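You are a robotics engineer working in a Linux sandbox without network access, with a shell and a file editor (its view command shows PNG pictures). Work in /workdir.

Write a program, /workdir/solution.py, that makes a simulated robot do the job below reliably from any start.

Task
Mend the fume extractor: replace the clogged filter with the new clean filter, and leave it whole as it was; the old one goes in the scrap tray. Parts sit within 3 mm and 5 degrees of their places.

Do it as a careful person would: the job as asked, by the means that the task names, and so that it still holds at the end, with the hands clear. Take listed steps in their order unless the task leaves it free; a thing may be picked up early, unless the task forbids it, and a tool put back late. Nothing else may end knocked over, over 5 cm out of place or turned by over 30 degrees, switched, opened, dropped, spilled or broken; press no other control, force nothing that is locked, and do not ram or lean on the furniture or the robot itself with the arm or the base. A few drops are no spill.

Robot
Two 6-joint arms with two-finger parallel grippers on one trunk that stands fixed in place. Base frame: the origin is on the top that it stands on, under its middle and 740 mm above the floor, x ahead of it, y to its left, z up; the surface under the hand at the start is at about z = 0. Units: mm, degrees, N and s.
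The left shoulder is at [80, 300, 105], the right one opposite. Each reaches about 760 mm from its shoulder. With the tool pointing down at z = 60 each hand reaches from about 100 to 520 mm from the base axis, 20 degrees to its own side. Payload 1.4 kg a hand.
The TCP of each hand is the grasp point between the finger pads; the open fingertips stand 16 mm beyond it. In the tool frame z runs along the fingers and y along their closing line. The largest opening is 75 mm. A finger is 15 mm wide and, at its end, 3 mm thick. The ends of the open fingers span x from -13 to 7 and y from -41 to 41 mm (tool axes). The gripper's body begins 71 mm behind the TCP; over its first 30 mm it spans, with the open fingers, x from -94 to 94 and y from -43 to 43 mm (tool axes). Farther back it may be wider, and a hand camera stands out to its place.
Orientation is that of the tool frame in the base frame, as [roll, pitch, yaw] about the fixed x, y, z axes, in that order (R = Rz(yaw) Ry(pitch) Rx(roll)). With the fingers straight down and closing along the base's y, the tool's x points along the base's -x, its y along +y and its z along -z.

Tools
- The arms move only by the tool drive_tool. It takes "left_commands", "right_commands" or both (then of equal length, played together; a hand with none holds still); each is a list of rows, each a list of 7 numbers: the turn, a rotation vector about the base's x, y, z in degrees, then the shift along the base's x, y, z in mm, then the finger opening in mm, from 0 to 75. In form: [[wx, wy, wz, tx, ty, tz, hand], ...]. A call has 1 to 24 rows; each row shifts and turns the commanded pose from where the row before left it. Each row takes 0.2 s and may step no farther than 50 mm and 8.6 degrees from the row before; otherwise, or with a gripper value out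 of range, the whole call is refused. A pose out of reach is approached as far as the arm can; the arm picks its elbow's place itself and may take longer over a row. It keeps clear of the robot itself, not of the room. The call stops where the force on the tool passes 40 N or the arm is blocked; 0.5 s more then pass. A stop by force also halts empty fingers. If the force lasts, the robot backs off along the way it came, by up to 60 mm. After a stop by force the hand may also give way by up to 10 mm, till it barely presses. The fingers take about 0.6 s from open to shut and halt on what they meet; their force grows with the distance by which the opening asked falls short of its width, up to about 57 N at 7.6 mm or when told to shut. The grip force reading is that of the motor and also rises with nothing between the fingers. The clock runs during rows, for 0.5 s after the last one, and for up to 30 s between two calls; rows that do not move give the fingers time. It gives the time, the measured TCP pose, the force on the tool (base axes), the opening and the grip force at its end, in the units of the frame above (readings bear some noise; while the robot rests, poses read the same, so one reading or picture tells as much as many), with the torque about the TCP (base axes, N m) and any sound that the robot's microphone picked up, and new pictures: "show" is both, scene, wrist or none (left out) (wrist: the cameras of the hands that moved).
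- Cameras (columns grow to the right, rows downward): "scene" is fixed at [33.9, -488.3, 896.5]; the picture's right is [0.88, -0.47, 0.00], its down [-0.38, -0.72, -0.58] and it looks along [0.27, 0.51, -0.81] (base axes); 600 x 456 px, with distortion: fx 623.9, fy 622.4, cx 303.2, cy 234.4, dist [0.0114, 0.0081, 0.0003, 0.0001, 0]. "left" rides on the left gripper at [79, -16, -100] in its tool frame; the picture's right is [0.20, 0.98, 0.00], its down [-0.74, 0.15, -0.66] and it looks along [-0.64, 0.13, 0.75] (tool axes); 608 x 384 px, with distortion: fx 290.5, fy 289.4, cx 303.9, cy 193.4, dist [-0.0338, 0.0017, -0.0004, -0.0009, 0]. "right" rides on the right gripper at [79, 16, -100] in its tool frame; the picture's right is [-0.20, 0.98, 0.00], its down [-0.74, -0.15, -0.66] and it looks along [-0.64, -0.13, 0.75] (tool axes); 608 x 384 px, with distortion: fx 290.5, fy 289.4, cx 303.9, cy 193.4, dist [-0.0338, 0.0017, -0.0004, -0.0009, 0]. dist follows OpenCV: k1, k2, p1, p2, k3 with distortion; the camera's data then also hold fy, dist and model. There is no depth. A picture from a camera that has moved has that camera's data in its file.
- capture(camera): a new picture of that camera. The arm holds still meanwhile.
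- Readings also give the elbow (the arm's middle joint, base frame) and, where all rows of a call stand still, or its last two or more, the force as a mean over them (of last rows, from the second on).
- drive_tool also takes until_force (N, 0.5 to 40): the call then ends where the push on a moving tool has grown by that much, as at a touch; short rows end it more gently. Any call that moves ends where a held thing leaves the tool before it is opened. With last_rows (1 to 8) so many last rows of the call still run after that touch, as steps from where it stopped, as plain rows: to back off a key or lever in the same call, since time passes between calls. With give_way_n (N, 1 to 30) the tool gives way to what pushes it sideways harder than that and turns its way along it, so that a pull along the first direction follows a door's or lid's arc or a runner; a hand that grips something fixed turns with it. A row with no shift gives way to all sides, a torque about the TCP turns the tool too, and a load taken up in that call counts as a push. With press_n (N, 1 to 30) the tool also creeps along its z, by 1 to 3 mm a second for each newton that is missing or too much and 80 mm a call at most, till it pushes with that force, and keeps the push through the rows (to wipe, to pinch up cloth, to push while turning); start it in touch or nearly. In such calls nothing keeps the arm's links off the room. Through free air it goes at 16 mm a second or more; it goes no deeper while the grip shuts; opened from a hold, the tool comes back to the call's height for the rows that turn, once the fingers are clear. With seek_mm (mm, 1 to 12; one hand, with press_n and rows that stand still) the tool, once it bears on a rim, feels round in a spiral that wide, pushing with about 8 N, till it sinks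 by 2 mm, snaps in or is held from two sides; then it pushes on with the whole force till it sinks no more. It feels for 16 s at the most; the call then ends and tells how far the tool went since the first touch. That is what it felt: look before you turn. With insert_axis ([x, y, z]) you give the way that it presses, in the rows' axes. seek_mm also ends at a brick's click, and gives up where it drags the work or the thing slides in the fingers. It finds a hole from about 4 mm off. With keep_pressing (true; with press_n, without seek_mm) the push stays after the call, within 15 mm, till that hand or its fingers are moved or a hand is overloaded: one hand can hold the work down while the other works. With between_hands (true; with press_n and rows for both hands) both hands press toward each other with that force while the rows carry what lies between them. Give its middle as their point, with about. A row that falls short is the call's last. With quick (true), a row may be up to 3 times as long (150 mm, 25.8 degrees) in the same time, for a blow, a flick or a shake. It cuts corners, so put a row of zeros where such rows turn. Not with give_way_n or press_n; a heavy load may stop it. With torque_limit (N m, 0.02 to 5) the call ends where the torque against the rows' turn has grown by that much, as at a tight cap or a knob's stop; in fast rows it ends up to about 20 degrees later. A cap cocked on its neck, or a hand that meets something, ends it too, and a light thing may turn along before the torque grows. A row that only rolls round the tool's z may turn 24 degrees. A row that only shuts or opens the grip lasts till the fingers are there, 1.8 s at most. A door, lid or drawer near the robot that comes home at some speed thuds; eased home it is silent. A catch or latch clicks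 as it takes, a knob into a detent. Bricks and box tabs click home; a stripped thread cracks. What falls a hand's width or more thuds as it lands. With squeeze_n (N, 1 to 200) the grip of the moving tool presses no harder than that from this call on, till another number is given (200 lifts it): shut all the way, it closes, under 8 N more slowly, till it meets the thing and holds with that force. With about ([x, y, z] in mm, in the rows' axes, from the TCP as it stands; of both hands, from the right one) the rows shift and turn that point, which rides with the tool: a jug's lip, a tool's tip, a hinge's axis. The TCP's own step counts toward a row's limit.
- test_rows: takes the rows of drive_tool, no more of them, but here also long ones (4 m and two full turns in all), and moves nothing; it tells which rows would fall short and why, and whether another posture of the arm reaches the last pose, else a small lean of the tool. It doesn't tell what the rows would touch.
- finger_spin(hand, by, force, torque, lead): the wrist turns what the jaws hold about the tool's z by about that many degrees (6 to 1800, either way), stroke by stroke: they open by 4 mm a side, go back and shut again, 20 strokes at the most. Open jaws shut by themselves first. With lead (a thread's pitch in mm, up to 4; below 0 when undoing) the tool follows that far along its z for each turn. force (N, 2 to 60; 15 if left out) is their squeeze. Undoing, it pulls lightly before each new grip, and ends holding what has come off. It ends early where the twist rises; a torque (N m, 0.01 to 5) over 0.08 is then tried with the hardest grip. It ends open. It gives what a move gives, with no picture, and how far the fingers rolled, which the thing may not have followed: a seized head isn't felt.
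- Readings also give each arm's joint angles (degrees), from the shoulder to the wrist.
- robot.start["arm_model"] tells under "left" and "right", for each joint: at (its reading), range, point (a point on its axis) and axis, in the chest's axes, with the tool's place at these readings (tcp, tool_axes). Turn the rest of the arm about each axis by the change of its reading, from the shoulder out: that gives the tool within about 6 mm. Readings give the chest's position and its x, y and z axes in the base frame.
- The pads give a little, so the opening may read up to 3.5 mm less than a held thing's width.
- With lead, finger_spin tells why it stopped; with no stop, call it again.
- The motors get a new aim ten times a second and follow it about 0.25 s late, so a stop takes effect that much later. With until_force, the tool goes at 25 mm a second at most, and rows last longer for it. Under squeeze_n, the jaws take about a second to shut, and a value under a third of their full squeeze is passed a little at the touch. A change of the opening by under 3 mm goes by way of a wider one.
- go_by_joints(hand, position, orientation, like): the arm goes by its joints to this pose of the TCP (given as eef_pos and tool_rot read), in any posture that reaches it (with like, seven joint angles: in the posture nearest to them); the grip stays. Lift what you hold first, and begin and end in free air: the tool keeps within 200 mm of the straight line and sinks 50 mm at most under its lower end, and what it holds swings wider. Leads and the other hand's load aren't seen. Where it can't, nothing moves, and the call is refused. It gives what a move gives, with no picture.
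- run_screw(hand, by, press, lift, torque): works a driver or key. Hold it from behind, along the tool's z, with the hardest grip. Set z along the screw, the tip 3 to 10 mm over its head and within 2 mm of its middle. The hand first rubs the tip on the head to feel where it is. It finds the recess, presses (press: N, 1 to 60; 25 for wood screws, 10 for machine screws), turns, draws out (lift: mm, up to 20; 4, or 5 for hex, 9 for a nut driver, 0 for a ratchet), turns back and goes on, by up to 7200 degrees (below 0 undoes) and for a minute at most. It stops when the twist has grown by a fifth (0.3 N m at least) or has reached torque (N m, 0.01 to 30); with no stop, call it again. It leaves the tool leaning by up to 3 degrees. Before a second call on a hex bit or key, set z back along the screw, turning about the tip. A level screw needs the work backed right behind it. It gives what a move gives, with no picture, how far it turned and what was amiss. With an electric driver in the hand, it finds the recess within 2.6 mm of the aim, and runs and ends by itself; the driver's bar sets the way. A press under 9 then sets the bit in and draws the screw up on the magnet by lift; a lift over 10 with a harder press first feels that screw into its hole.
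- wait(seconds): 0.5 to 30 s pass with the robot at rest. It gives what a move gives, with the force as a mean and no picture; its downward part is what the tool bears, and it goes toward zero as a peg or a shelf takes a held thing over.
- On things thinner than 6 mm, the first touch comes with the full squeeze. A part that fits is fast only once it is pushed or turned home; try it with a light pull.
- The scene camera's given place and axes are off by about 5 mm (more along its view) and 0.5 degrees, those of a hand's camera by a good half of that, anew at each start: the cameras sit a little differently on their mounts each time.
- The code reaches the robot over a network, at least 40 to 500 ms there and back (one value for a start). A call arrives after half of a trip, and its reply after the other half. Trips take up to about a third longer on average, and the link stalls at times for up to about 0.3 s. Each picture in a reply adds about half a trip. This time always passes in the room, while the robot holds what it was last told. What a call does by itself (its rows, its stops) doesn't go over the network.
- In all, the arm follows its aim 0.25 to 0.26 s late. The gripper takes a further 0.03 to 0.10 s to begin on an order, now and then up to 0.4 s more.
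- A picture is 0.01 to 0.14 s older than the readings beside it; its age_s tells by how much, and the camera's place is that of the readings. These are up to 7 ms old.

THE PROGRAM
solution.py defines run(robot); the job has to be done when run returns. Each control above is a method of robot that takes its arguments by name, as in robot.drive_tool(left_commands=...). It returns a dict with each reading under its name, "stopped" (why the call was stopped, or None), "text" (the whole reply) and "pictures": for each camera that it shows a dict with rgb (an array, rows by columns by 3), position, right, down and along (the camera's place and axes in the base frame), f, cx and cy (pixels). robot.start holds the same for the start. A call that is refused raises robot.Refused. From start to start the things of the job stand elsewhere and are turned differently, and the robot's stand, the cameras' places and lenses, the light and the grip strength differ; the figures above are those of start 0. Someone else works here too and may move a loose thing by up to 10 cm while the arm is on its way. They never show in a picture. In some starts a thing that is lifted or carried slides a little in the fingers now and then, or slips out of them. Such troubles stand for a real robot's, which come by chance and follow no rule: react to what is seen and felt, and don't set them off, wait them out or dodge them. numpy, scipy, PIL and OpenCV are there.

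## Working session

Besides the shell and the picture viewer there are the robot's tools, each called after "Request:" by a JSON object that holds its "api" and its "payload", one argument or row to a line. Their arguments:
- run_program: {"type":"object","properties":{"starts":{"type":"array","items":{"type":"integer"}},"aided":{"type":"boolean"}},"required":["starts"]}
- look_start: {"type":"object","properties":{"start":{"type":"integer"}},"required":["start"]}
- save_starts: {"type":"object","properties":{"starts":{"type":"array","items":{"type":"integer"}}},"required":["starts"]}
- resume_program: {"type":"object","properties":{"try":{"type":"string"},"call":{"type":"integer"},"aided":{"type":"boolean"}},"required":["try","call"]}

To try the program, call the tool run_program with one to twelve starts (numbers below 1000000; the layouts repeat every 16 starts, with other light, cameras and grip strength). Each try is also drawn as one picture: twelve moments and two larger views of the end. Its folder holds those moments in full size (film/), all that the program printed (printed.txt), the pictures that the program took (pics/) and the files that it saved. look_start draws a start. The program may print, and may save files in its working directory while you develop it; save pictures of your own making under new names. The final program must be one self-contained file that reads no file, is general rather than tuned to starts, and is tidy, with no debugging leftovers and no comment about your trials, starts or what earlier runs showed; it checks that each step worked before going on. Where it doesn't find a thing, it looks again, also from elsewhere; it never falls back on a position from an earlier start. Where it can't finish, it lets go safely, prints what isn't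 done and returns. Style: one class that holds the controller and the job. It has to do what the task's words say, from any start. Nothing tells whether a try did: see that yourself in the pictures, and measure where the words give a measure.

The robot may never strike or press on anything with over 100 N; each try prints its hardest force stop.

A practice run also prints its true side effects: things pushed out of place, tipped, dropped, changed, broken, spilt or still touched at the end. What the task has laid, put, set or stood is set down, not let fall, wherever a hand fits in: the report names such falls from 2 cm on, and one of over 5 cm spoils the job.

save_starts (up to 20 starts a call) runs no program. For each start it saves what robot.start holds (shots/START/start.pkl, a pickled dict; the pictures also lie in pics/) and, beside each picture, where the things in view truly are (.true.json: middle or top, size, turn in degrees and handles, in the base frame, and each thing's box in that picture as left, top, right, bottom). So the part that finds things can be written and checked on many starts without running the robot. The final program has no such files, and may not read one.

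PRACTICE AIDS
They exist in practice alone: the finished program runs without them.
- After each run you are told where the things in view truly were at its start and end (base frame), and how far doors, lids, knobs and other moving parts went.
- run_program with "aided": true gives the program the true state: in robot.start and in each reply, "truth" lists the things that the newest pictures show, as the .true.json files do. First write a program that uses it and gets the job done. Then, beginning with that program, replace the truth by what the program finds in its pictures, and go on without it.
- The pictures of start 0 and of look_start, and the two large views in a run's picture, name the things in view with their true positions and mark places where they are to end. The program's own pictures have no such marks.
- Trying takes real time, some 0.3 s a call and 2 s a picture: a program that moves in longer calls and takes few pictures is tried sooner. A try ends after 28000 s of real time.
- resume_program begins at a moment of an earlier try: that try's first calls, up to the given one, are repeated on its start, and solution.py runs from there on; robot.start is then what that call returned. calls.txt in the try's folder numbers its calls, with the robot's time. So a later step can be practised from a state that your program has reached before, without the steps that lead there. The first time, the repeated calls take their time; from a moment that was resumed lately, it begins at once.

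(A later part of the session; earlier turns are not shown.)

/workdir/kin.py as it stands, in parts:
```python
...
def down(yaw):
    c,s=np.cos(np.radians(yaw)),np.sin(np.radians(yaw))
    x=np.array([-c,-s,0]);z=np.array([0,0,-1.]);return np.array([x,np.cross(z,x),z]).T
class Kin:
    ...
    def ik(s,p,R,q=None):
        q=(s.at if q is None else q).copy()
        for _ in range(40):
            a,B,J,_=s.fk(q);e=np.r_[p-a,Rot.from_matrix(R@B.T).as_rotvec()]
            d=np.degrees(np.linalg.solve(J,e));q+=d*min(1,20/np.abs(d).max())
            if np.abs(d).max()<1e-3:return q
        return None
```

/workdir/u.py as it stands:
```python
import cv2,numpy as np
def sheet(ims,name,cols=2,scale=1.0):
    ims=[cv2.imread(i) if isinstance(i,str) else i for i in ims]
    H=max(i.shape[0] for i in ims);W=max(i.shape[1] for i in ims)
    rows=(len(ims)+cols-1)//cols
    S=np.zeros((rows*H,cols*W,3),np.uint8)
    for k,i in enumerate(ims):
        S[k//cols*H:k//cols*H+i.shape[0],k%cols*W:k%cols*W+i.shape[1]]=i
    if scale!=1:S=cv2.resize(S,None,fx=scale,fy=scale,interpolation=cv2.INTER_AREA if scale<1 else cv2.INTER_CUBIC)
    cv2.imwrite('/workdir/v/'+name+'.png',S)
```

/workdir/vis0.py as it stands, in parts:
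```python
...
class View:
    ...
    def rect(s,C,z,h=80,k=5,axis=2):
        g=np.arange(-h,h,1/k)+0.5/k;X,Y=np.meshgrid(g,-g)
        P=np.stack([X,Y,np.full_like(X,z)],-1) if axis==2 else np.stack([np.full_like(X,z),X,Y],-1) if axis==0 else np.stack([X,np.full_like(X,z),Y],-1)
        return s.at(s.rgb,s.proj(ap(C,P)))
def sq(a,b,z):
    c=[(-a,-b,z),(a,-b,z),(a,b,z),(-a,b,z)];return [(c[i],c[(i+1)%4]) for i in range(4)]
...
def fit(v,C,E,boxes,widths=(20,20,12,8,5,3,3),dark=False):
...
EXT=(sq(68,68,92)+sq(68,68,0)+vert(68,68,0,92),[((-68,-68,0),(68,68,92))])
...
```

View /workdir/v/a.png

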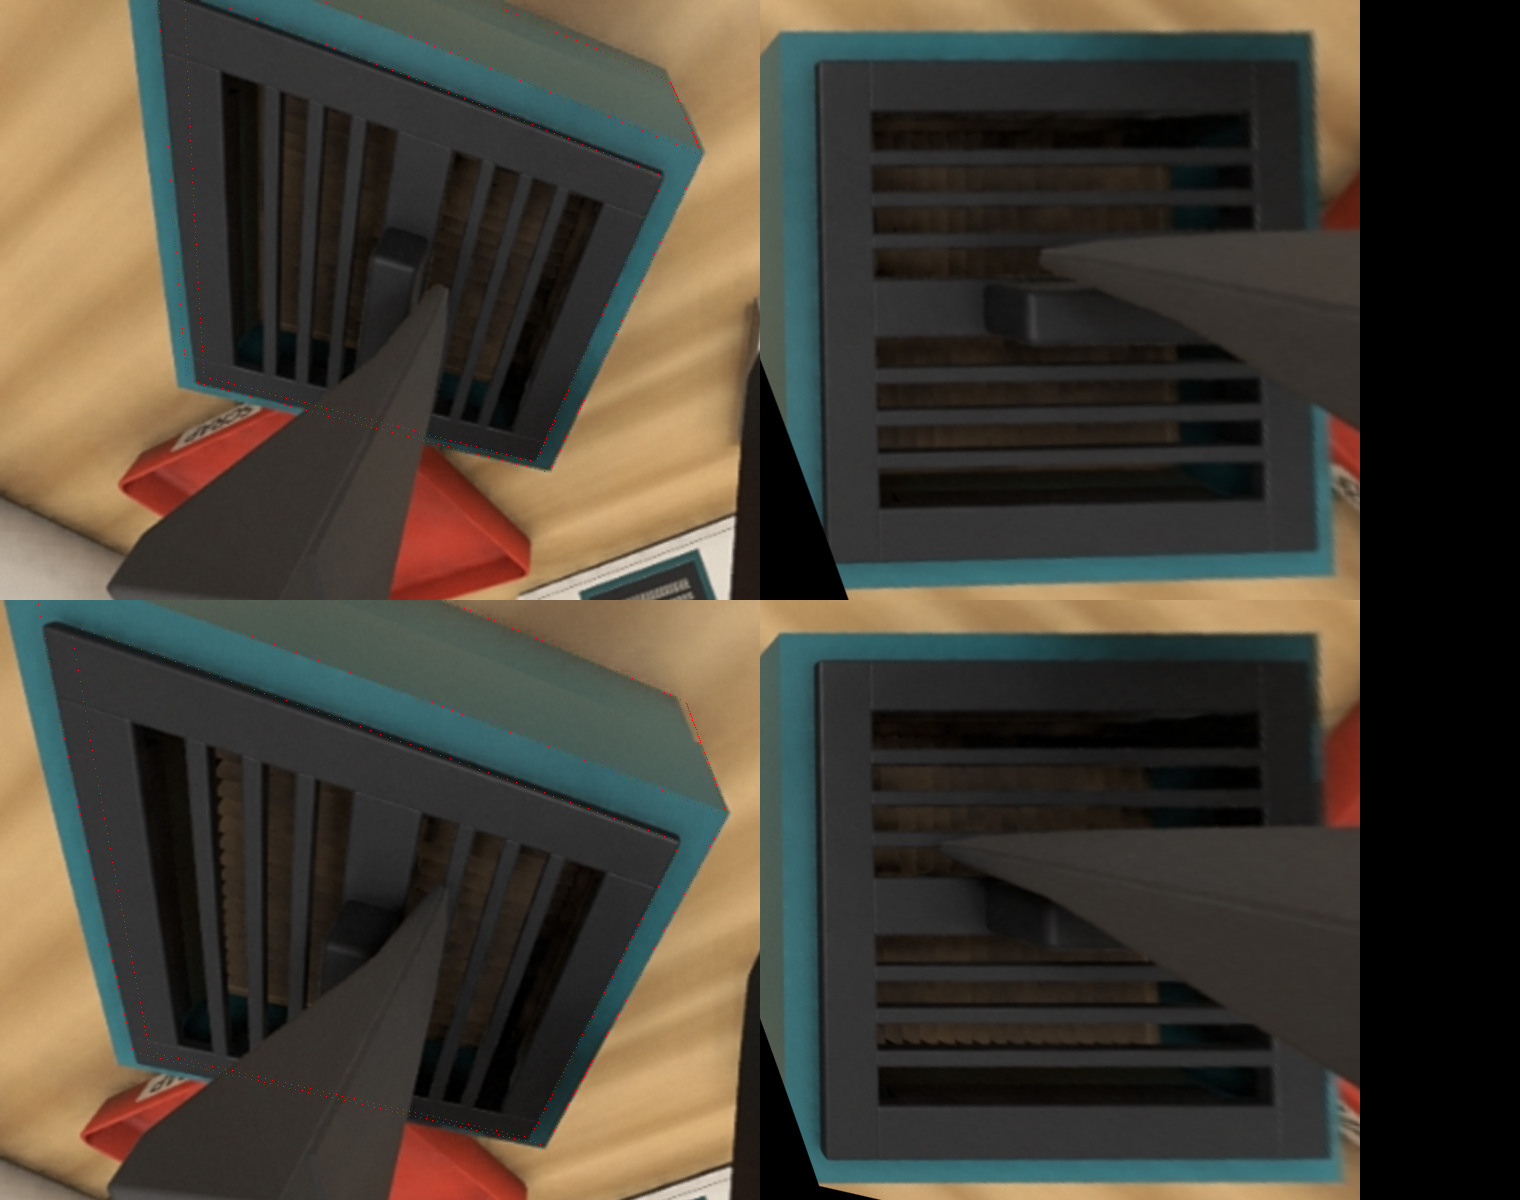

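```bash
cd /workdir; cat > base_x.py <<'EOF'
LOG=[]
class A:
    def __init__(s,robot,h):
        s.r=robot;s.h=h;s.last=robot.start;s.p,s.R=s.read();s.g=75;s.K=Kin(robot.start,h)
    def read(s):
        return np.array(s.last[s.h+'_eef_pos']),Rot.from_euler('xyz',s.last[s.h+'_tool_rot'],degrees=True).as_matrix()
    def lean(s,p,R):
        d=p-s.K.pt[0];ax=np.array([d[1],-d[0],0]);ax/=np.linalg.norm(ax)
        for a in np.arange(0,50,.5):
            Q=Rot.from_rotvec(ax*a,degrees=True).as_matrix()@R
            q=s.K.ik(p,Q)
            if q is not None and q[3]<87 and q[2]>15:return Q
        raise Exception('no reach')
    def go(s,tag,p=None,R=None,g=None,step=30,show='wrist',still=2,**kw):
        p=s.p if p is None else np.array(p,float);R=s.R if R is None else R;g=s.g if g is None else g
        w=Rot.from_matrix(R@s.R.T).as_rotvec(degrees=True);d=p-s.p
        n=int(max(1,np.ceil(np.linalg.norm(w)/6.5),np.ceil(np.linalg.norm(d)/step)))
        rows=[];P=s.R
        for k in range(1,n+1):
            Q=s.lean(s.p+d*k/n,Rot.from_rotvec(w*k/n,degrees=True).as_matrix()@s.R)
            u=Rot.from_matrix(Q@P.T).as_rotvec(degrees=True);m=int(np.linalg.norm(u)/8.5)+1
            rows+=[list(u/m)+list(d/n/m)+[g]]*m;P=Q
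        rows+=[[0]*6+[g]]*still
        while rows:
            k2=dict(kw)
            if show and len(rows)<=24: k2['show']=show
            s.last=s.r.drive_tool(**{s.h+'_commands':[[float(v) for v in r] for r in rows[:24]]},**k2);rows=rows[24:]
            if s.last['stopped']:break
        s.p,s.R,s.g=p,P,g
        q,Q=s.read()
        print(tag,'t',s.last['time_s'],'cmd',p.round(1),'err',(q-p).round(1),Rot.from_matrix(Q@P.T).as_rotvec(degrees=True).round(1),'F',s.last[s.h+'_wrist_force'],s.last[s.h+'_opening'],s.last[s.h+'_grasp_force'],s.last['stopped'],[x for x in s.last['text'].split('\n') if 'reach' in x or 'sound' in x])
        LOG.append((tag,s.h,p,P,s.last))
        if s.last['stopped']: s.p,s.R=q,Q
EOF
cat > x2.py <<'EOF'
def run(robot):
    T={t['name']:t for t in robot.start['truth']}
    e=T['fume extractor'];c=np.array(e['centre'][:2]);yaw=e['yaw']
    f=T['clean filter'];fc=np.array(f['centre']);fy=(f['yaw']+100)%180-100
    L=A(robot,'left');D=down(yaw)
    try:
        L.go('up',[380,297,190],down(0))
        L.go('look',[*c,220],D,show='both')
        L.go('h150',[*c,150],D,g=40)
        for d in ([1,0,0],[1,0,0],[1,0,0],[2,0,0],[-1,0,0],[-1,0,0],[-1,0,0],[-2,0,0],[0,2,0],[0,2,0],[0,-2,0],[0,-2,0],[0,0,-3],[0,0,-3],[0,0,3],[0,0,3]):
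            L.go('d%s'%d,L.p+d)
        for w in ([0,0,2],[0,0,2],[0,0,-2],[0,0,-2]):
            L.go('w%s'%w,R=Rot.from_rotvec(w,degrees=True).as_matrix()@L.R)
        L.go('gdown',[*c,117],D,step=10)
        L.go('gshut',g=0,still=4)
        L.go('glift',[*c,130],D,step=5)
        L.go('glift2',[*c,155],D,step=10)
        s1=np.array([430,130]);D1=down(-30)
        L.go('gcarry',[*s1,150],D1,show='both')
        L.go('glow',[*s1,45],D1)
        L.go('gset',[*s1,15],D1,step=4,until_force=6)
        L.go('gzero')
        L.go('gopen',g=40,still=3)
        L.go('gup',[*s1,70],D1)
        L.go('gup2',[*s1,150],D1)
        L.go('olook',[*c,200],D)
        L.go('oh140',[*c,140],D)
        L.go('oh110',[*c,110],D,step=10)
        L.go('odown',[*c,87],D,step=10)
        L.go('oshut',g=0,still=4)
        L.go('olift',[*c,110],D,step=5)
        L.go('olift2',[*c,135],D,step=5)
        L.go('olift3',[*c,155],D,step=10)
        s2=np.array([330,-20]);D2=down(-50)
        s2=np.array([170,150])
        L.go('ocarry',[*s2,150],D2,show='both')
        L.go('olow',[*s2,50],D2)
        L.go('oset',[*s2,20],D2,step=4,until_force=6)
        L.go('ozero')
        L.go('oopen',g=40,still=3)
        L.go('oup',[*s2,80],D2)
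        L.go('oup2',[*s2,150],D2)
        L.go('elook',[*c,200],D)
        L.go('eh140',[*c,140],D)
        L.go('eh100',[*c,100],D)
        L.go('eh150',[*c,150],D)
        F=down(fy)
        L.go('flook',[*fc[:2],150],F)
        L.go('fh',[*fc[:2],75],F)
        L.go('fdown',[*fc[:2],fc[2]+20],F,step=10)
        L.go('fshut',g=0,still=4)
        L.go('flift',[*fc[:2],150],F)
        L.go('fcarry',[*c,155],D,show='both')
        L.go('f140',[*c,140],D,step=5)
        L.go('f132',[*c,132],D,step=4)
        L.go('f120',[*c,120],D,step=4,until_force=8)
        L.go('f75',[*c,75],D,step=4,until_force=8)
        L.go('fzero')
        L.go('fopen',g=40,still=3)
        L.go('fup',[*c,150],D,show='both')
    finally:
        pickle.dump(LOG,open('log.pkl','wb'))
EOF
cat kin.py base_x.py x2.py > solution.py
```

```text
(no output)
```

Request:
{"api": "run_program", "payload": {
  "starts": [2],
  "aided": true
}}

```text
start 2: the program ran to its end; ended at 121 s after 66 calls; force stops 0; side effects: none; picture: runs/003_start2/film.png
truly, at the start (base frame, mm): fume extractor middle [200.0, -11.0, 46.0], turned -129.0 degrees; clean filter middle [267.0, 283.0, 22.0], turned -99.0 degrees; intake grille middle [200.0, -11.0, 100.0], turned -129.0 degrees; clogged filter middle [200.0, -11.0, 67.0], turned -129.0 degrees; scrap top [346.0, -258.0, 4.0], turned -89.0 degrees; scrap tray middle [346.0, -258.0, 14.0], turned -89.0 degrees; blue parts board middle [310.0, 308.0, 5.0], turned -81.0 degrees; extractor leaflet middle [578.0, 85.0, 133.0], turned -90.0 degrees; orange t-shirt middle [464.0, -559.0, 39.0], its own corners (two of the hem, then the upper outer ends) [[440.0, -499.0, 5.0], [487.0, -550.0, 5.0], [454.0, -667.0, 5.0], [425.0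, -584.0, 5.0]], the middle of its top edge [443.0, -575.0, 81.0], 17% lying open; washing basket middle [372.0, -578.0, 43.0], turned -90.0 degrees; green t-shirt middle [257.0, -588.0, 39.0], its own corners (two of the hem, then the upper outer ends) [[338.0, -593.0, 6.0], [262.0, -611.0, 5.0], [241.0, -490.0, 5.0], [318.0, -661.0, 7.0]], the middle of its top edge [165.0, -535.0, 6.0], 17% lying open
truly, at the end (base frame, mm): fume extractor middle [200.0, -11.0, 46.0], turned -128.0 degrees; clean filter middle [202.0, -9.0, 87.0], turned -128.0 degrees; intake grille middle [421.0, 135.0, 14.0], turned -29.0 degrees; clogged filter middle [187.0, 149.0, 22.0], turned -50.0 degrees; scrap top [346.0, -258.0, 4.0], turned -89.0 degrees; scrap tray middle [346.0, -258.0, 14.0], turned -89.0 degrees; orange t-shirt middle [464.0, -559.0, 39.0], its own corners (two of the hem, then the upper outer ends) [[440.0, -499.0, 5.0], [487.0, -550.0, 5.0], [454.0, -667.0, 5.0], [425.0, -584.0, 5.0]], the middle of its top edge [443.0, -575.0, 81.0], 17% lying open; washing basket middle [372.0, -578.0, 43.0], turned -90.0 degrees; green t-shirt middle [257.0, -588.0, 39.0], its own corners (two of the hem, then the upper outer ends) [[338.0, -593.0, 6.0], [262.0, -611.0, 5.0], [241.0, -490.0, 5.0], [318.0, -661.0, 7.0]], the middle of its top edge [165.0, -535.0, 6.0], 17% lying open; blue parts board middle [310.0, 308.0, 5.0], turned -81.0 degrees; extractor leaflet middle [596.0, 84.0, 133.0], turned -92.0 degrees
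ommanded pose now lies on the row's line, as far along as the tool got []
ozero t 82.8 cmd [172.3 149.5  46.2] err [ 0.5 -0.2 -0.1] [-0.1 -0.1  0. ] F [-0.5, -0.5, -0.7] 9.0 55.1 None []
oopen t 84.5 cmd [172.3 149.5  46.2] err [5.9 5.5 2.9] [ 1.1 -1.7  1.4] F [2.2, 3.7, 2.7] 39.8 0.0 None []
oup t 86.0 cmd [170. 150.  80.] err [ 1.2  1.9 -1.1] [ 0.3 -0.4  0.3] F [1.3, -0.1, -0.3] 40.2 0.0 None []
oup2 t 87.7 cmd [170. 150. 150.] err [ 1.7  1.3 -3.6] [ 0.2 -0.4 -0.1] F [0.5, 0.6, -0.4] 40.2 0.0 None []
elook t 91.5 cmd [200. -11. 200.] err [ 1.7  0.7 -0.7] [-0.1  0.2  0.1] F [-0.6, 0.7, -0.6] 40.2 0.0 None []
eh140 t 93.0 cmd [200. -11. 140.] err [ 1.5 -0.7  3. ] [-0.6 -0.1 -0.2] F [0.2, 0.6, 0.5] 40.2 0.0 None []
eh100 t 94.5 cmd [200. -11. 100.] err [2.  1.2 0.6] [ 0.1  0.1 -0.1] F [0.4, -0.1, 1.5] 40.2 0.0 None []
eh150 t 96.0 cmd [200. -11. 150.] err [1.4 0.1 0.3] [-0.3 -0.1 -0.2] F [0.1, 2.2, -2.0] 40.2 0.0 None []
flook t 99.3 cmd [267. 283. 150.] err [ 2.4 -0.5 -3.7] [-0.1 -0.1 -0.2] F [0.3, -1.3, -0.6] 40.2 0.0 None []
fh t 101.0 cmd [267. 283.  75.] err [ 0.7  0.8 -0.3] [-0.1 -0.3 -0.2] F [0.2, -0.9, -0.1] 40.2 0.1 None []
fdown t 102.9 cmd [267. 283.  42.] err [1.6 0.4 1.4] [-0.1 -0.3 -0.3] F [-0.1, -0.9, -0.4] 40.2 0.0 None []
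fshut t 104.8 cmd [267. 283.  42.] err [1.6 0.4 0.5] [ 0.   0.  -0.3] F [-0.6, -0.1, 2.0] 9.4 54.7 None []
flift t 106.6 cmd [267. 283. 150.] err [ 1.4 -1.3 -2.3] [ 0.2  0.4 -0.3] F [-0.9, 1.1, -1.2] 9.0 55.4 None []
fcarry t 109.9 cmd [200. -11. 155.] err [-0.3 -1.8 -2.8] [-0.5  0.2  0. ] F [-0.8, 1.4, -1.6] 9.0 54.7 None []
f140 t 111.7 cmd [200. -11. 140.] err [ 0.7 -1.3 -1.9] [-0.1  0.3  0.1] F [-0.2, -1.5, 0.6] 9.0 55.1 None []
f132 t 113.2 cmd [200. -11. 132.] err [ 0.9 -1.1 -0.3] [0.  0.4 0.1] F [0.6, -1.8, 0.4] 9.0 55.2 None []
f120 t 114.9 cmd [200. -11. 120.] err [ 0.8 -0.7 10.8] [-1.2 -0.3  0.1] F [-0.2, -1.8, 6.6] 9.0 54.9 None []
f75 t 116.3 cmd [200. -11.  75.] err [ 0.6  0.3 55.5] [-0.6 -0.7 -0.1] F [-0.6, 1.1, -0.7] 9.0 55.2 stopped in row 3 (left hand): the force on the tool changed by as much as was asked; the commanded pose now lies on the row's line, as far along as the tool got []
fzero t 117.6 cmd [200.6 -10.7 130.5] err [ 0.4 -0.4  0.5] [0.2 0.5 0.1] F [-1.4, 1.5, -1.0] 9.0 55.1 None []
fopen t 119.3 cmd [200.6 -10.7 130.5] err [ 0.2 -0.8  0.7] [0.1 0.7 0.1] F [-0.7, 1.1, -0.4] 40.2 0.0 None []
fup t 120.6 cmd [200. -11. 150.] err [ 0.4 -0.9 -0.3] [ 0.4  0.5 -0.1] F [-0.4, 0.1, 0.1] 40.2 0.0 None []
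```

```bash
cd /workdir; head -46 runs/003_start2/printed.txt | cut -c1-175; python3 -c "
from u import *
import pickle
L={l[0]:l[4] for l in pickle.load(open('runs/003_start2/log.pkl','rb'))}
g=lambda n:L[n]['pictures']['left']['rgb'][...,::-1]
sheet([g(n) for n in ('look','gshut','glift','glift2','gcarry','gup')],'a')
sheet([g(n) for n in ('olook','oh110','oshut','olift2','elook','eh140')],'b')
sheet([g(n) for n in ('oup','flook','fshut','fcarry','f132','fup')],'c')
"
```

```text
up t 1.6 cmd [380. 297. 190.] err [ 1.  -0.4 -2.4] [-0.   0.5  0.1] F [0.6, -0.5, -1.1] 74.9 0.0 None []
look t 6.9 cmd [200. -11. 220.] err [2.2 2.5 0. ] [-0.1 -0.   0.3] F [-0.2, 0.3, -0.6] 74.9 0.0 None []
h150 t 8.7 cmd [200. -11. 150.] err [0.6 3.  4.3] [-0.3 -0.2 -0.1] F [-0.3, 0.1, 0.7] 40.2 0.0 None []
d[1, 0, 0] t 9.9 cmd [201. -11. 150.] err [0.4 2.6 1. ] [ 0.2 -0.  -0.1] F [-0.8, 0.2, 0.2] 40.2 0.0 None []
d[1, 0, 0] t 11.2 cmd [202. -11. 150.] err [-0.6  2.6  1. ] [ 0.1  0.  -0.1] F [0.3, 0.8, 0.0] 40.2 0.1 None []
d[1, 0, 0] t 12.5 cmd [203. -11. 150.] err [-0.7  2.6  1.1] [ 0.2 -0.  -0.1] F [-0.4, 0.4, -0.5] 40.2 0.0 None []
d[2, 0, 0] t 13.8 cmd [205. -11. 150.] err [-0.3  2.7  1.3] [ 0.1 -0.1 -0.1] F [-0.5, -0.3, 0.1] 40.2 0.0 None []
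d[-1, 0, 0] t 15.1 cmd [204. -11. 150.] err [0.6 2.6 1.1] [ 0.1 -0.1 -0.1] F [-0.3, 0.8, 0.2] 40.2 0.0 None []
d[-1, 0, 0] t 16.4 cmd [203. -11. 150.] err [0.7 1.8 0.7] [ 0.1 -0.1 -0.2] F [0.1, 1.0, 0.6] 40.2 0.0 None []
d[-1, 0, 0] t 17.8 cmd [202. -11. 150.] err [1.1 1.5 0.9] [ 0.1 -0.1 -0.2] F [-0.2, 1.2, -0.9] 40.2 0.1 None []
d[-2, 0, 0] t 19.1 cmd [200. -11. 150.] err [2.1 1.3 1. ] [ 0.1 -0.1 -0.2] F [0.6, -0.1, 0.7] 40.2 0.1 None []
d[0, 2, 0] t 20.4 cmd [200.  -9. 150.] err [ 1.6  0.5 -1.2] [ 0.3  0.  -0.1] F [1.3, -3.3, 1.6] 40.2 0.0 None []
d[0, 2, 0] t 21.7 cmd [200.  -7. 150.] err [ 1.2  0.7 -2.1] [ 0.5  0.1 -0.1] F [0.4, -1.4, 0.9] 40.2 0.0 None []
d[0, -2, 0] t 23.0 cmd [200.  -9. 150.] err [ 1.2  2.1 -1.8] [ 0.4  0.  -0.2] F [0.1, 1.7, 0.3] 40.2 0.0 None []
d[0, -2, 0] t 24.4 cmd [200. -11. 150.] err [1.7 1.1 0.8] [-0.2 -0.1 -0.2] F [-0.4, -0.1, -1.3] 40.2 0.0 None []
d[0, 0, -3] t 25.7 cmd [200. -11. 147.] err [0.6 0.6 2.5] [-0.2 -0.1 -0.2] F [0.9, -0.3, 0.5] 40.2 0.0 None []
d[0, 0, -3] t 27.0 cmd [200. -11. 144.] err [0.6 0.6 2.6] [-0.1 -0.1 -0.2] F [0.1, -0.1, 0.4] 40.2 0.1 None []
d[0, 0, 3] t 28.3 cmd [200. -11. 147.] err [0.9 1.  0.9] [ 0.1 -0.1 -0.1] F [-0.5, 1.2, -0.7] 40.2 0.1 None []
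d[0, 0, 3] t 29.6 cmd [200. -11. 150.] err [ 1.  -0.3  1.1] [-0.1 -0.2 -0.1] F [0.2, 2.2, -1.3] 40.2 0.1 None []
w[0, 0, 2] t 30.9 cmd [200. -11. 150.] err [0.1 0.3 1.2] [-0.3 -0.2 -0.2] F [0.4, 0.1, 1.2] 40.2 0.1 None []
w[0, 0, 2] t 32.2 cmd [200. -11. 150.] err [-0.5  0.4  1.4] [ 0.1 -0.1 -0.4] F [0.7, -0.1, 1.1] 40.2 0.1 None []
w[0, 0, -2] t 33.5 cmd [200. -11. 150.] err [-0.1 -0.1  1.5] [ 0.1 -0.1  0.4] F [0.5, -0.7, 0.8] 40.2 0.0 None []
w[0, 0, -2] t 34.7 cmd [200. -11. 150.] err [ 0.5  0.7 -1.2] [0.4 0.  0.3] F [0.2, -0.9, -0.7] 40.2 0.1 None []
gdown t 36.6 cmd [200. -11. 117.] err [ 0.6 -0.2 -0.5] [0.3 0.  0.1] F [-0.8, -0.8, 0.5] 40.2 0.0 None []
gshut t 38.7 cmd [200. -11. 117.] err [ 0.1  0.1 -0.1] [0.3 0.1 0.2] F [-0.2, 1.1, 0.2] 11.3 55.4 None []
glift t 40.4 cmd [200. -11. 130.] err [-0.1  0.1 -1.1] [0.3 0.1 0.1] F [0.1, 1.1, -0.2] 11.3 55.4 None []
glift2 t 42.1 cmd [200. -11. 155.] err [-0.1  0.6 -1. ] [0.2 0.1 0.1] F [-0.8, 2.5, -2.4] 11.3 54.3 None []
gcarry t 46.5 cmd [430. 130. 150.] err [ 5.1 -3.1  1.3] [-0.5 -1.  -0.2] F [-1.1, 2.6, -1.4] 10.9 54.4 None []
glow t 48.5 cmd [430. 130.  45.] err [-5.4  1.6  8.3] [0.4 0.8 0. ] F [-2.4, 0.8, 1.5] 10.9 54.8 None []
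gset t 50.8 cmd [430. 130.  15.] err [-19.5   6.2  20.2] [1.7 3.8 0.4] F [-0.4, 0.0, -0.1] 10.9 55.7 stopped in row 8 (left hand): the force on the tool changed by as much as 
gzero t 52.0 cmd [410.5 136.2  35.2] err [ 1.  -0.5 -0.4] [-0.1 -0.2  0. ] F [-1.3, 1.3, -0.1] 10.9 54.5 None []
gopen t 53.7 cmd [410.5 136.2  35.2] err [ 1.7 -0.9 -0.4] [-0.2 -0.3  0. ] F [-0.2, 0.3, -0.6] 39.8 0.0 None []
gup t 55.2 cmd [430. 130.  70.] err [ 2.3 -0.5 -1.7] [-0.6 -1.  -0.1] F [-2.1, 0.6, -1.1] 39.8 0.2 None []
gup2 t 57.0 cmd [430. 130. 150.] err [ 1.1  0.5 -6.8] [-0.1 -0.1 -0.2] F [0.1, -0.1, -1.9] 39.8 0.2 None []
olook t 61.4 cmd [200. -11. 200.] err [ 2.8  0.1 -4.6] [-0.1  0.7  0.1] F [0.1, -0.9, 0.4] 39.8 0.1 None []
oh140 t 62.8 cmd [200. -11. 140.] err [ 4.1  0.4 -0.5] [-0.9  0.2 -0.1] F [-0.1, 0.2, 0.9] 39.8 0.1 None []
oh110 t 64.6 cmd [200. -11. 110.] err [ 2.7  0.6 -0.4] [-0.4  0.3 -0.2] F [0.1, -0.9, 0.4] 39.8 0.1 None []
odown t 66.2 cmd [200. -11.  87.] err [ 3.4 -1.9  3.1] [-1.   0.  -0.2] F [-1.0, -0.8, 2.2] 39.8 0.2 None []
oshut t 68.7 cmd [200. -11.  87.] err [ 2.1 -0.1  3.2] [-0.6  0.4  0. ] F [-0.5, 0.2, 2.1] 9.4 54.8 None []
olift t 70.8 cmd [200. -11. 110.] err [ 1.9  0.7 -3.5] [ 0.   0.6 -0.1] F [-0.9, 0.5, -2.1] 9.0 54.8 None []
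olift2 t 72.9 cmd [200. -11. 135.] err [ 1.9 -0.5 -2.7] [-0.3  0.5 -0.1] F [0.0, 1.3, -0.9] 9.0 55.2 None []
olift3 t 74.4 cmd [200. -11. 155.] err [ 2.  -1.1 -2.9] [-0.7  0.4 -0.1] F [0.2, 1.5, -1.4] 9.0 54.9 None []
ocarry t 78.1 cmd [170. 150. 150.] err [ 3.9 -2.1 -2.1] [-0.3 -0.4 -0.3] F [0.2, -0.2, -0.3] 9.0 55.1 None []
olow t 80.1 cmd [170. 150.  50.] err [ 2.7 -0.5  1.4] [-0.5 -0.6  0.1] F [0.3, 0.7, -0.9] 9.0 55.0 None []
oset t 81.5 cmd [170. 150.  20.] err [ 2.3 -0.5 26.2] [-0.3 -0.4  0. ] F [-0.2, 0.5, 0.0] 9.0 55.1 stopped in row 4 (left hand): the force on the tool changed by as much as wa
ozero t 82.8 cmd [172.3 149.5  46.2] err [ 0.5 -0.2 -0.1] [-0.1 -0.1  0. ] F [-0.5, -0.5, -0.7] 9.0 55.1 None []
```

View /workdir/v/a.png

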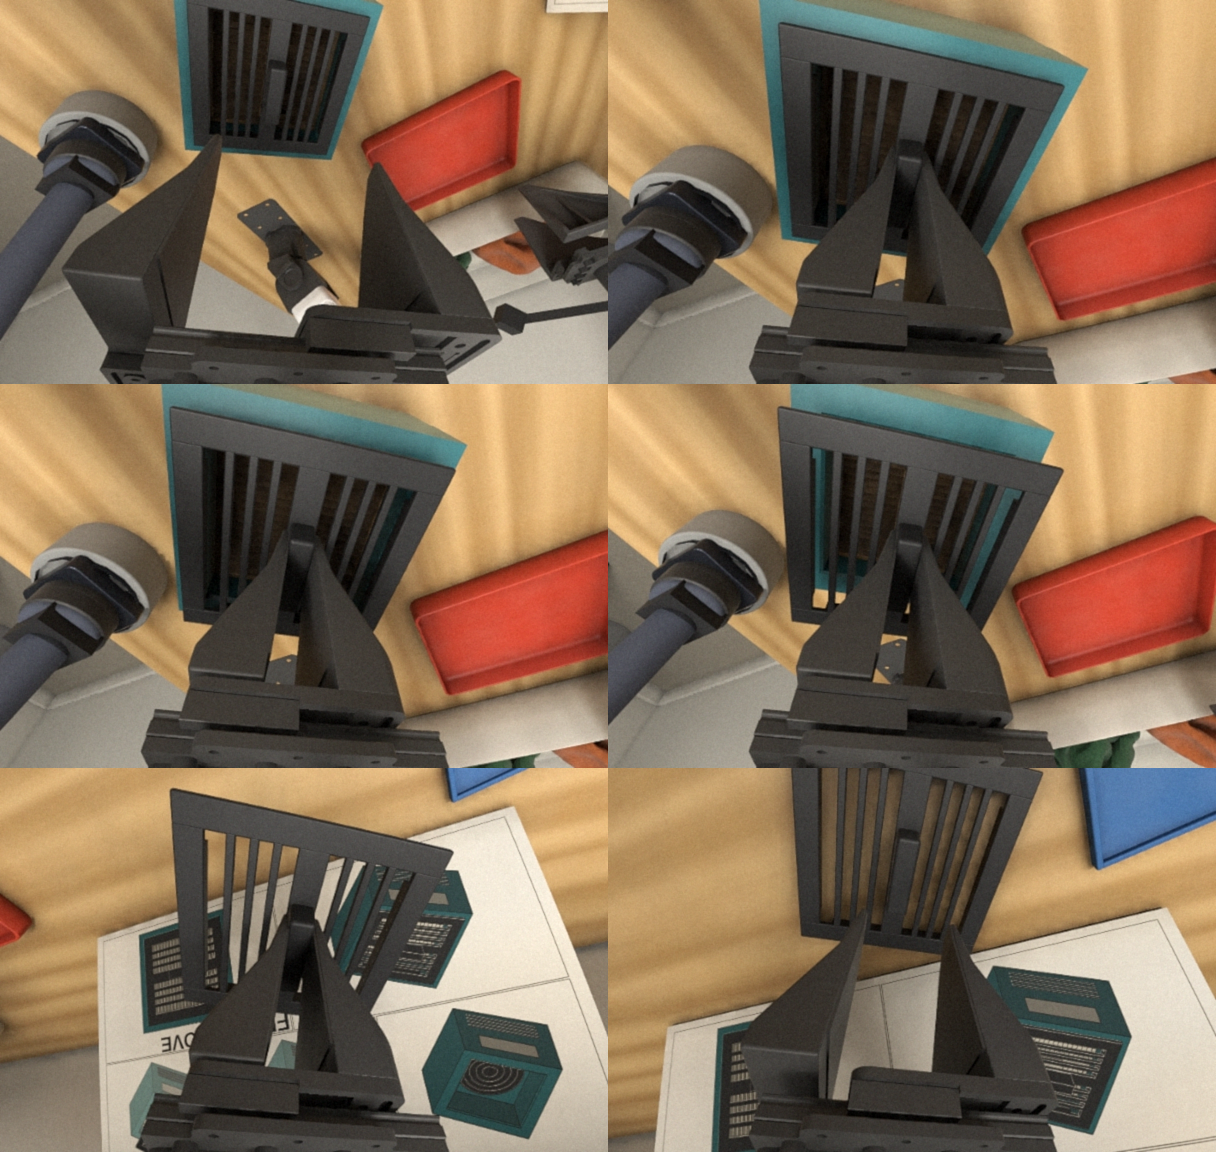

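View /workdir/v/b.png

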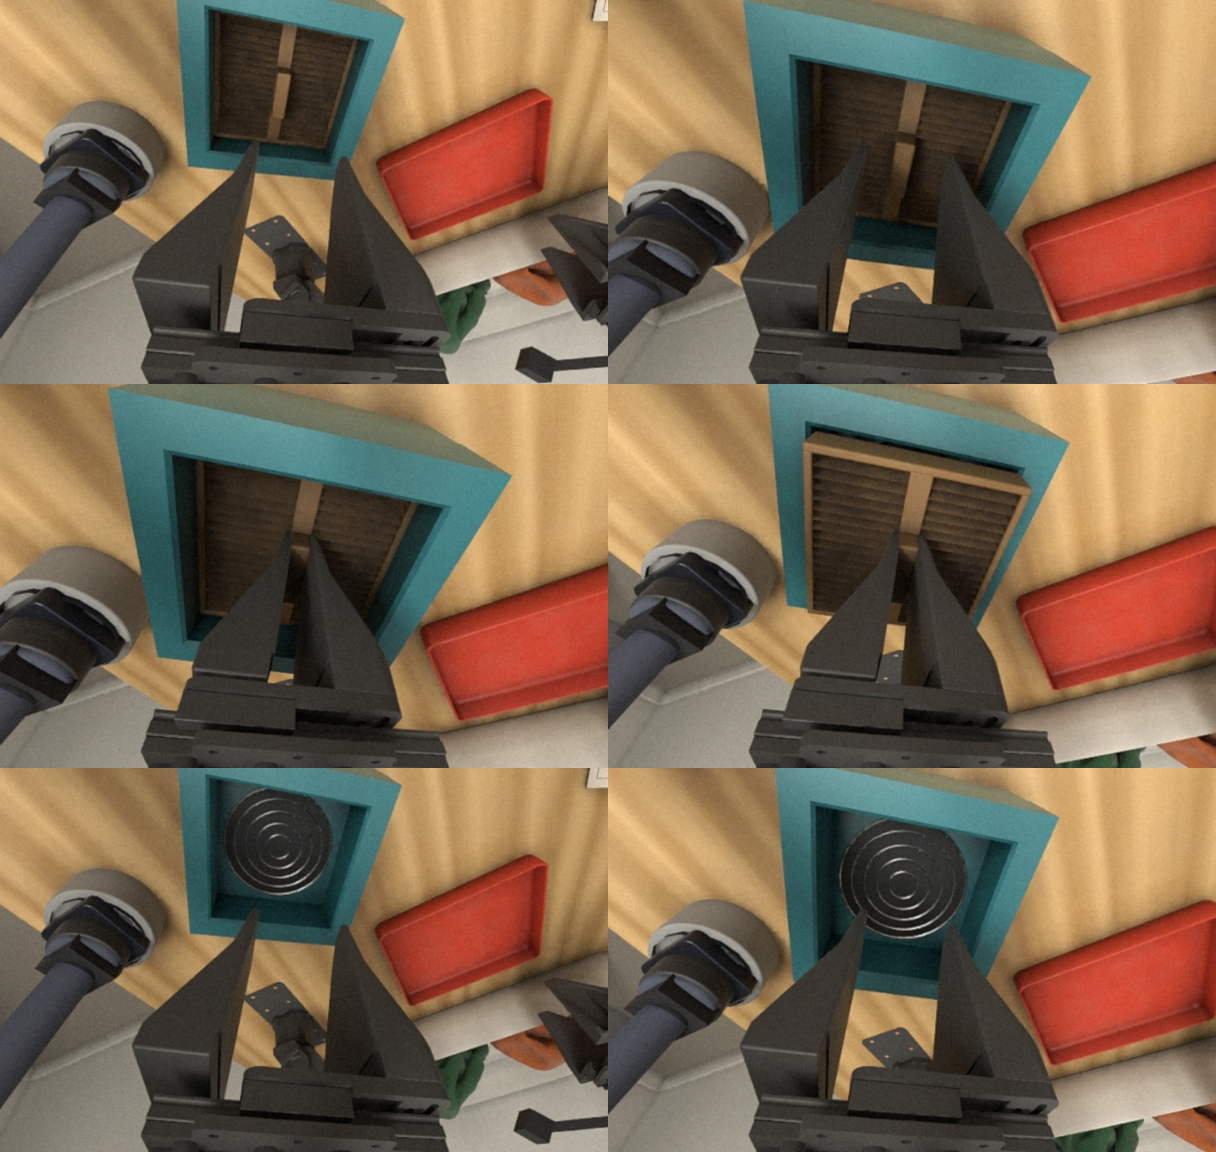

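View /workdir/v/c.png

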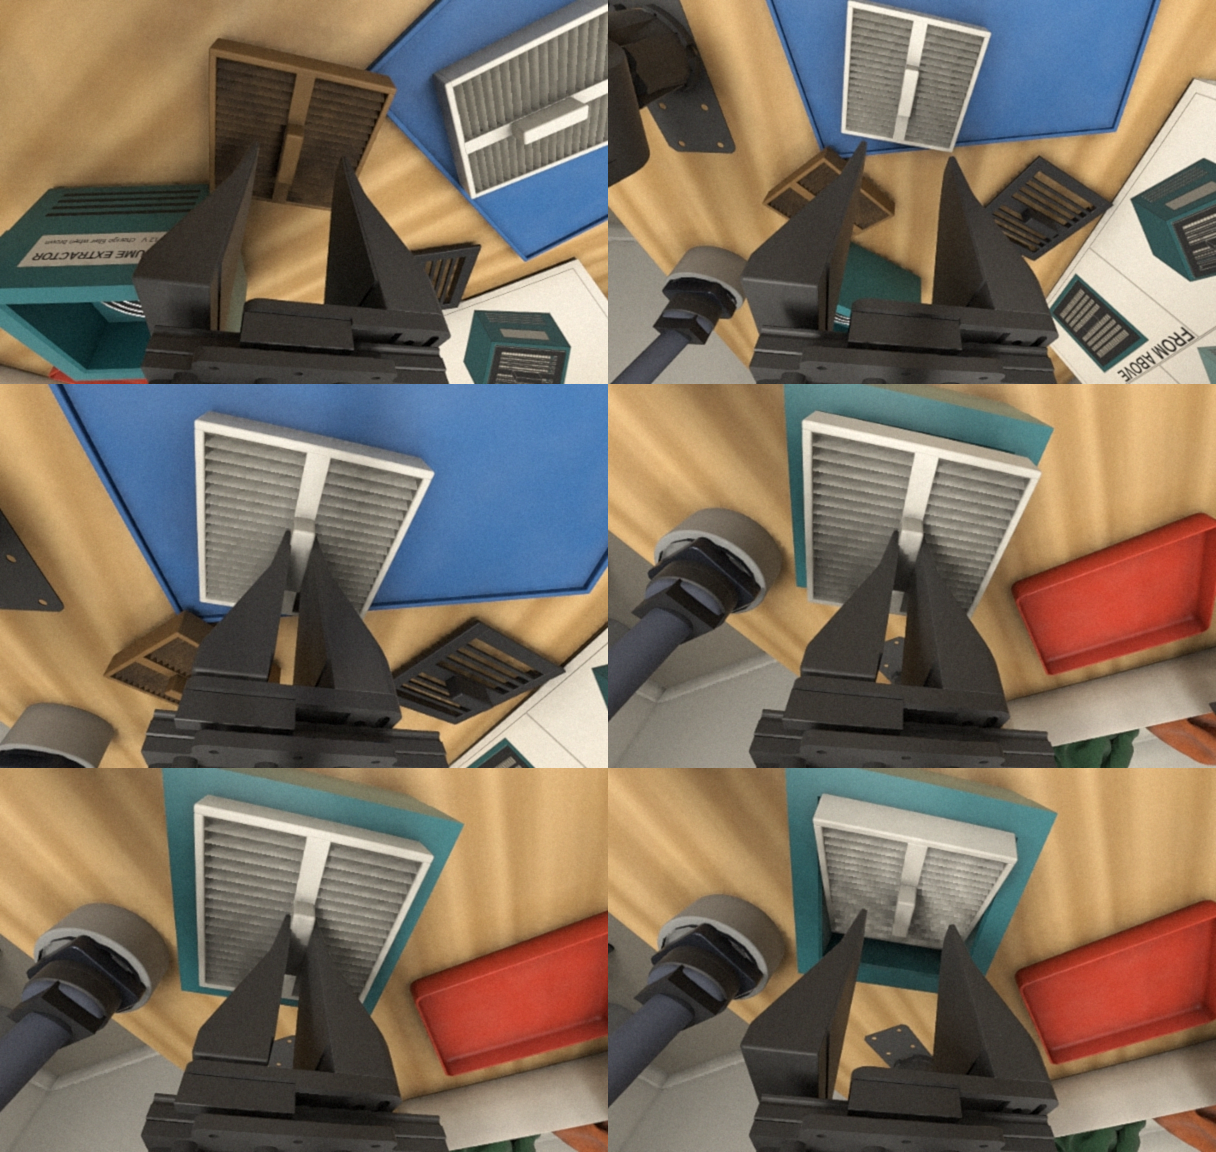

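```bash
cd /workdir; mkdir -p src; cat > src/10_geom.py <<'EOF'
# ---------------------------------------------------------------- geometry

UP = np.array([0.0, 0.0, 1.0])


def rot(vector):
    """Rotation matrix of a rotation vector in degrees."""
    return Rotation.from_rotvec(np.asarray(vector, float), degrees=True).as_matrix()


def rotvec(matrix):
    return Rotation.from_matrix(matrix[:3, :3]).as_rotvec(degrees=True)


def pose(position=(0, 0, 0), axes=np.eye(3)):
    frame = np.eye(4)
    frame[:3, :3], frame[:3, 3] = axes, position
    return frame


def flat(position, yaw):
    return pose(position, rot(UP * yaw))


def apply(frame, points):
    return np.asarray(points, float) @ frame[:3, :3].T + frame[:3, 3]


def yaw_of(frame):
    return np.degrees(np.arctan2(frame[1, 0], frame[0, 0]))


def tilt_of(frame):
    return np.degrees(np.arccos(np.clip(frame[2, 2], -1, 1)))


def wrap(angle, period=360):
    return (angle + period / 2) % period - period / 2


def unit(vectors):
    return vectors / np.maximum(norm(vectors, axis=-1, keepdims=True), 1e-9)


def corners(half, z=0.0):
    a, b = np.broadcast_to(half, 2)
    return np.array([(-a, -b, z), (a, -b, z), (a, b, z), (-a, b, z)], float)

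EOF
cat > src/00_head.py <<'EOF'
from types import SimpleNamespace

import cv2
import numpy as np
from numpy.linalg import inv, norm
from scipy import ndimage
from scipy.spatial.transform import Rotation

EOF
cat > t2.py <<'EOF'
from vis0 import *;from u import *;import pickle
np.set_printoptions(suppress=True,precision=1,linewidth=150)
L={l[0]:l[4] for l in pickle.load(open('runs/003_start2/log.pkl','rb'))}
def tr(n,name):
    t=[t for t in L[n]['truth'] if t['name']==name][0];return pose([*t['centre'][:2],t['foot_top_z'][0]],yaw=t['yaw'])
def grid(im,h,k):
    im=np.ascontiguousarray((255*(im[...,::-1]/255.)**.7).astype(np.uint8))
    for m in range(-h//10*10,h+1,10):
        p=int((m+h)*k);cv2.line(im,(p,0),(p,8),(0,0,255));cv2.line(im,(0,p),(8,p),(0,0,255));cv2.putText(im,str(m),(p-8,20),0,.3,(0,0,255))
    return im
ims=[]
def prof(v,C,z,axis,lo,hi,h=75):
    im=v.rect(C,z,h=h,k=10).astype(np.float32);im=np.log(im+12)
    a=im[int((h-hi)*10):int((h-lo)*10)].mean(0) if axis==0 else im[::-1,int((h+lo)*10):int((h+hi)*10)].mean(1)
    g=np.linalg.norm(a[4:]-a[:-4],axis=1);x=(np.arange(len(g))+2.5)/10-h
    from scipy.signal import find_peaks
    j,_=find_peaks(g,prominence=.04);return [(round(float(x[i]),1),'+' if (a[i+4]-a[i]).sum()>0 else '-') for i in j]
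for n,name,E,B,z in (('olook','fume extractor',sq(68,68,92),EXT[1],92),('eh140','fume extractor',sq(68,68,92),EXT[1],92),('gup2','intake grille',sq(60,60,10),[],10),('fh','clean filter',sq(50,50,16),[],16)):
    v=View(L[n]['pictures']['left']);O=tr(n,name);C0=np.linalg.inv(v.T)@O
    C,inf=fit(v,C0,E,B,widths=(14,14,8,5,3,3))
    Tt=O@np.linalg.inv(C)
    print(n,Tt[:3,3]-v.T[:3,3],Rot.from_matrix(Tt[:3,:3]@v.T[:3,:3].T).as_rotvec(degrees=True),np.mean(np.abs(inf[5][inf[3]])<1))
    print('  x',prof(v,C,z,0,-3,3));print('  x',prof(v,C,z,0,-42,-38)); print('  y',prof(v,C,z,1,-40,-30))
    ims+=[grid(v.rect(C,z,h=75,k=4),75,4)]
sheet(ims,'a')
EOF
python3 t2.py
```

```text
olook [ -3.4 -12.2   5.3] [ 3.1 -1.  -0.1] 0.9518072289156626
  x [(-46.5, '+'), (-34.2, '-'), (-32.5, '-'), (-29.0, '+'), (-6.3, '-'), (-2.8, '+'), (31.5, '-'), (54.1, '-'), (67.9, '+')]
  x [(-39.1, '+'), (-34.1, '-'), (-32.5, '-'), (-27.6, '+'), (-23.9, '-'), (-23.0, '+'), (-22.4, '-'), (-21.1, '+'), (-17.5, '+'), (-14.2, '-'), (-13.5, '+'), (-10.5, '+'), (-9.7, '-'), (-6.7, '+'), (-4.8, '-'), (-2.3, '+'), (-0.0, '-'), (0.8, '+'), (4.8, '-'), (5.8, '+'), (9.0, '-'), (13.5, '-'), (14.8, '+'), (19.3, '+'), (21.5, '+'), (23.0, '-'), (27.8, '-'), (32.0, '-'), (36.8, '+'), (40.7, '+'), (43.7, '+'), (45.8, '-'), (50.2, '+'), (54.2, '-'), (58.8, '+'), (68.1, '+'), (71.2, '+')]
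  y [(-68.0, '-'), (-53.0, '-'), (-51.4, '+'), (-50.1, '-'), (-48.5, '+'), (-47.0, '+'), (-43.0, '+'), (-39.2, '+'), (-36.8, '+'), (-6.7, '+'), (2.3, '-'), (39.5, '+'), (42.5, '-'), (50.0, '+'), (53.0, '+'), (67.9, '+')]
eh140 [-11.6  -6.1   3.8] [ 0.9 -3.6  0. ] 0.9113924050632911
  x [(-57.8, '+'), (-55.9, '-'), (-49.9, '+'), (-34.5, '-'), (-32.9, '-'), (-29.5, '+'), (-28.6, '-'), (-22.5, '+'), (-21.5, '-'), (-20.5, '-'), (-15.5, '+'), (-14.4, '-'), (-8.2, '+'), (-7.2, '-'), (-4.8, '-'), (5.0, '+'), (5.8, '+'), (7.8, '-'), (13.0, '+'), (15.0, '-'), (18.8, '-'), (20.5, '+'), (22.5, '-'), (26.0, '-'), (27.5, '+'), (29.8, '-'), (33.8, '+'), (36.0, '-'), (40.0, '-'), (41.5, '+'), (43.5, '+'), (46.2, '+'), (54.3, '+'), (66.8, '+')]
  x [(-50.8, '+'), (-36.8, '-'), (-35.0, '-'), (-33.2, '-'), (-29.6, '+'), (-24.8, '-'), (-22.0, '-'), (-21.0, '+'), (-18.8, '+'), (-16.0, '-'), (-13.8, '+'), (-8.2, '+'), (-4.5, '+'), (-2.8, '+'), (-1.8, '+'), (0.8, '-'), (5.5, '-'), (9.7, '+'), (10.8, '-'), (15.8, '-'), (17.8, '-'), (20.0, '+'), (21.8, '-'), (23.2, '+'), (25.2, '-'), (26.8, '+'), (33.5, '-'), (34.7, '+'), (36.5, '-'), (38.3, '-'), (42.5, '+'), (46.7, '+')]
  y [(-68.0, '-'), (-53.5, '-'), (-50.8, '-'), (-46.1, '-'), (-45.2, '+'), (-42.9, '-'), (-40.5, '+'), (-17.5, '-'), (12.7, '+'), (37.0, '-'), (49.2, '+'), (52.0, '+'), (67.9, '+')]
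gup2 [-86.2  19.5 -18.5] [ -3.5 -14.6   3.1] 0.8461538461538461
  x [(-58.0, '+'), (36.0, '-'), (41.7, '+'), (44.2, '-'), (59.9, '+')]
  x [(-48.6, '+'), (-43.2, '+'), (-1.0, '-'), (36.5, '-'), (41.2, '+'), (60.1, '+')]
  y [(-73.5, '-'), (-61.4, '-'), (-60.1, '+'), (-51.9, '-'), (-47.5, '+'), (-41.9, '-'), (-38.6, '-'), (-37.5, '+'), (-31.8, '-'), (-27.4, '+'), (-20.4, '-'), (-17.8, '+'), (-7.3, '-'), (-6.0, '+'), (0.7, '-'), (2.0, '+'), (5.2, '+'), (10.8, '-'), (12.0, '+'), (15.5, '+'), (21.2, '-'), (22.7, '+'), (25.8, '+'), (33.8, '-'), (35.7, '+'), (48.8, '+')]
fh [ 3.8 -9.9  4.8] [ 4.3  0.6 -0.5] 0.8791208791208791
  x [(-65.0, '+'), (-50.0, '+'), (-46.8, '+'), (-14.2, '-'), (-9.0, '+'), (28.5, '-'), (50.8, '-'), (52.0, '+'), (55.2, '+')]
  x [(-57.5, '+'), (-50.0, '+'), (-46.9, '+'), (-43.0, '-'), (-41.8, '-'), (-40.5, '+'), (-37.6, '-'), (-36.8, '+'), (-32.5, '-'), (-31.1, '+'), (-27.5, '-'), (-26.2, '+'), (-22.5, '-'), (-21.2, '+'), (-17.5, '-'), (-14.5, '+'), (-12.5, '-'), (-11.1, '+'), (-7.5, '-'), (-6.2, '+'), (-2.7, '-'), (0.8, '+'), (2.3, '-'), (5.5, '+'), (7.5, '-'), (10.2, '+'), (12.2, '-'), (15.0, '+'), (17.2, '-'), (20.2, '+'), (22.0, '-'), (24.5, '+'), (27.0, '-'), (30.2, '+'), (32.0, '-'), (33.7, '+'), (36.3, '-'), (41.8, '-'), (62.4, '-')]
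  y [(-50.0, '+'), (-46.0, '-'), (-45.0, '+'), (-5.0, '+'), (5.2, '-'), (44.8, '-'), (46.2, '+'), (50.2, '-')]
```

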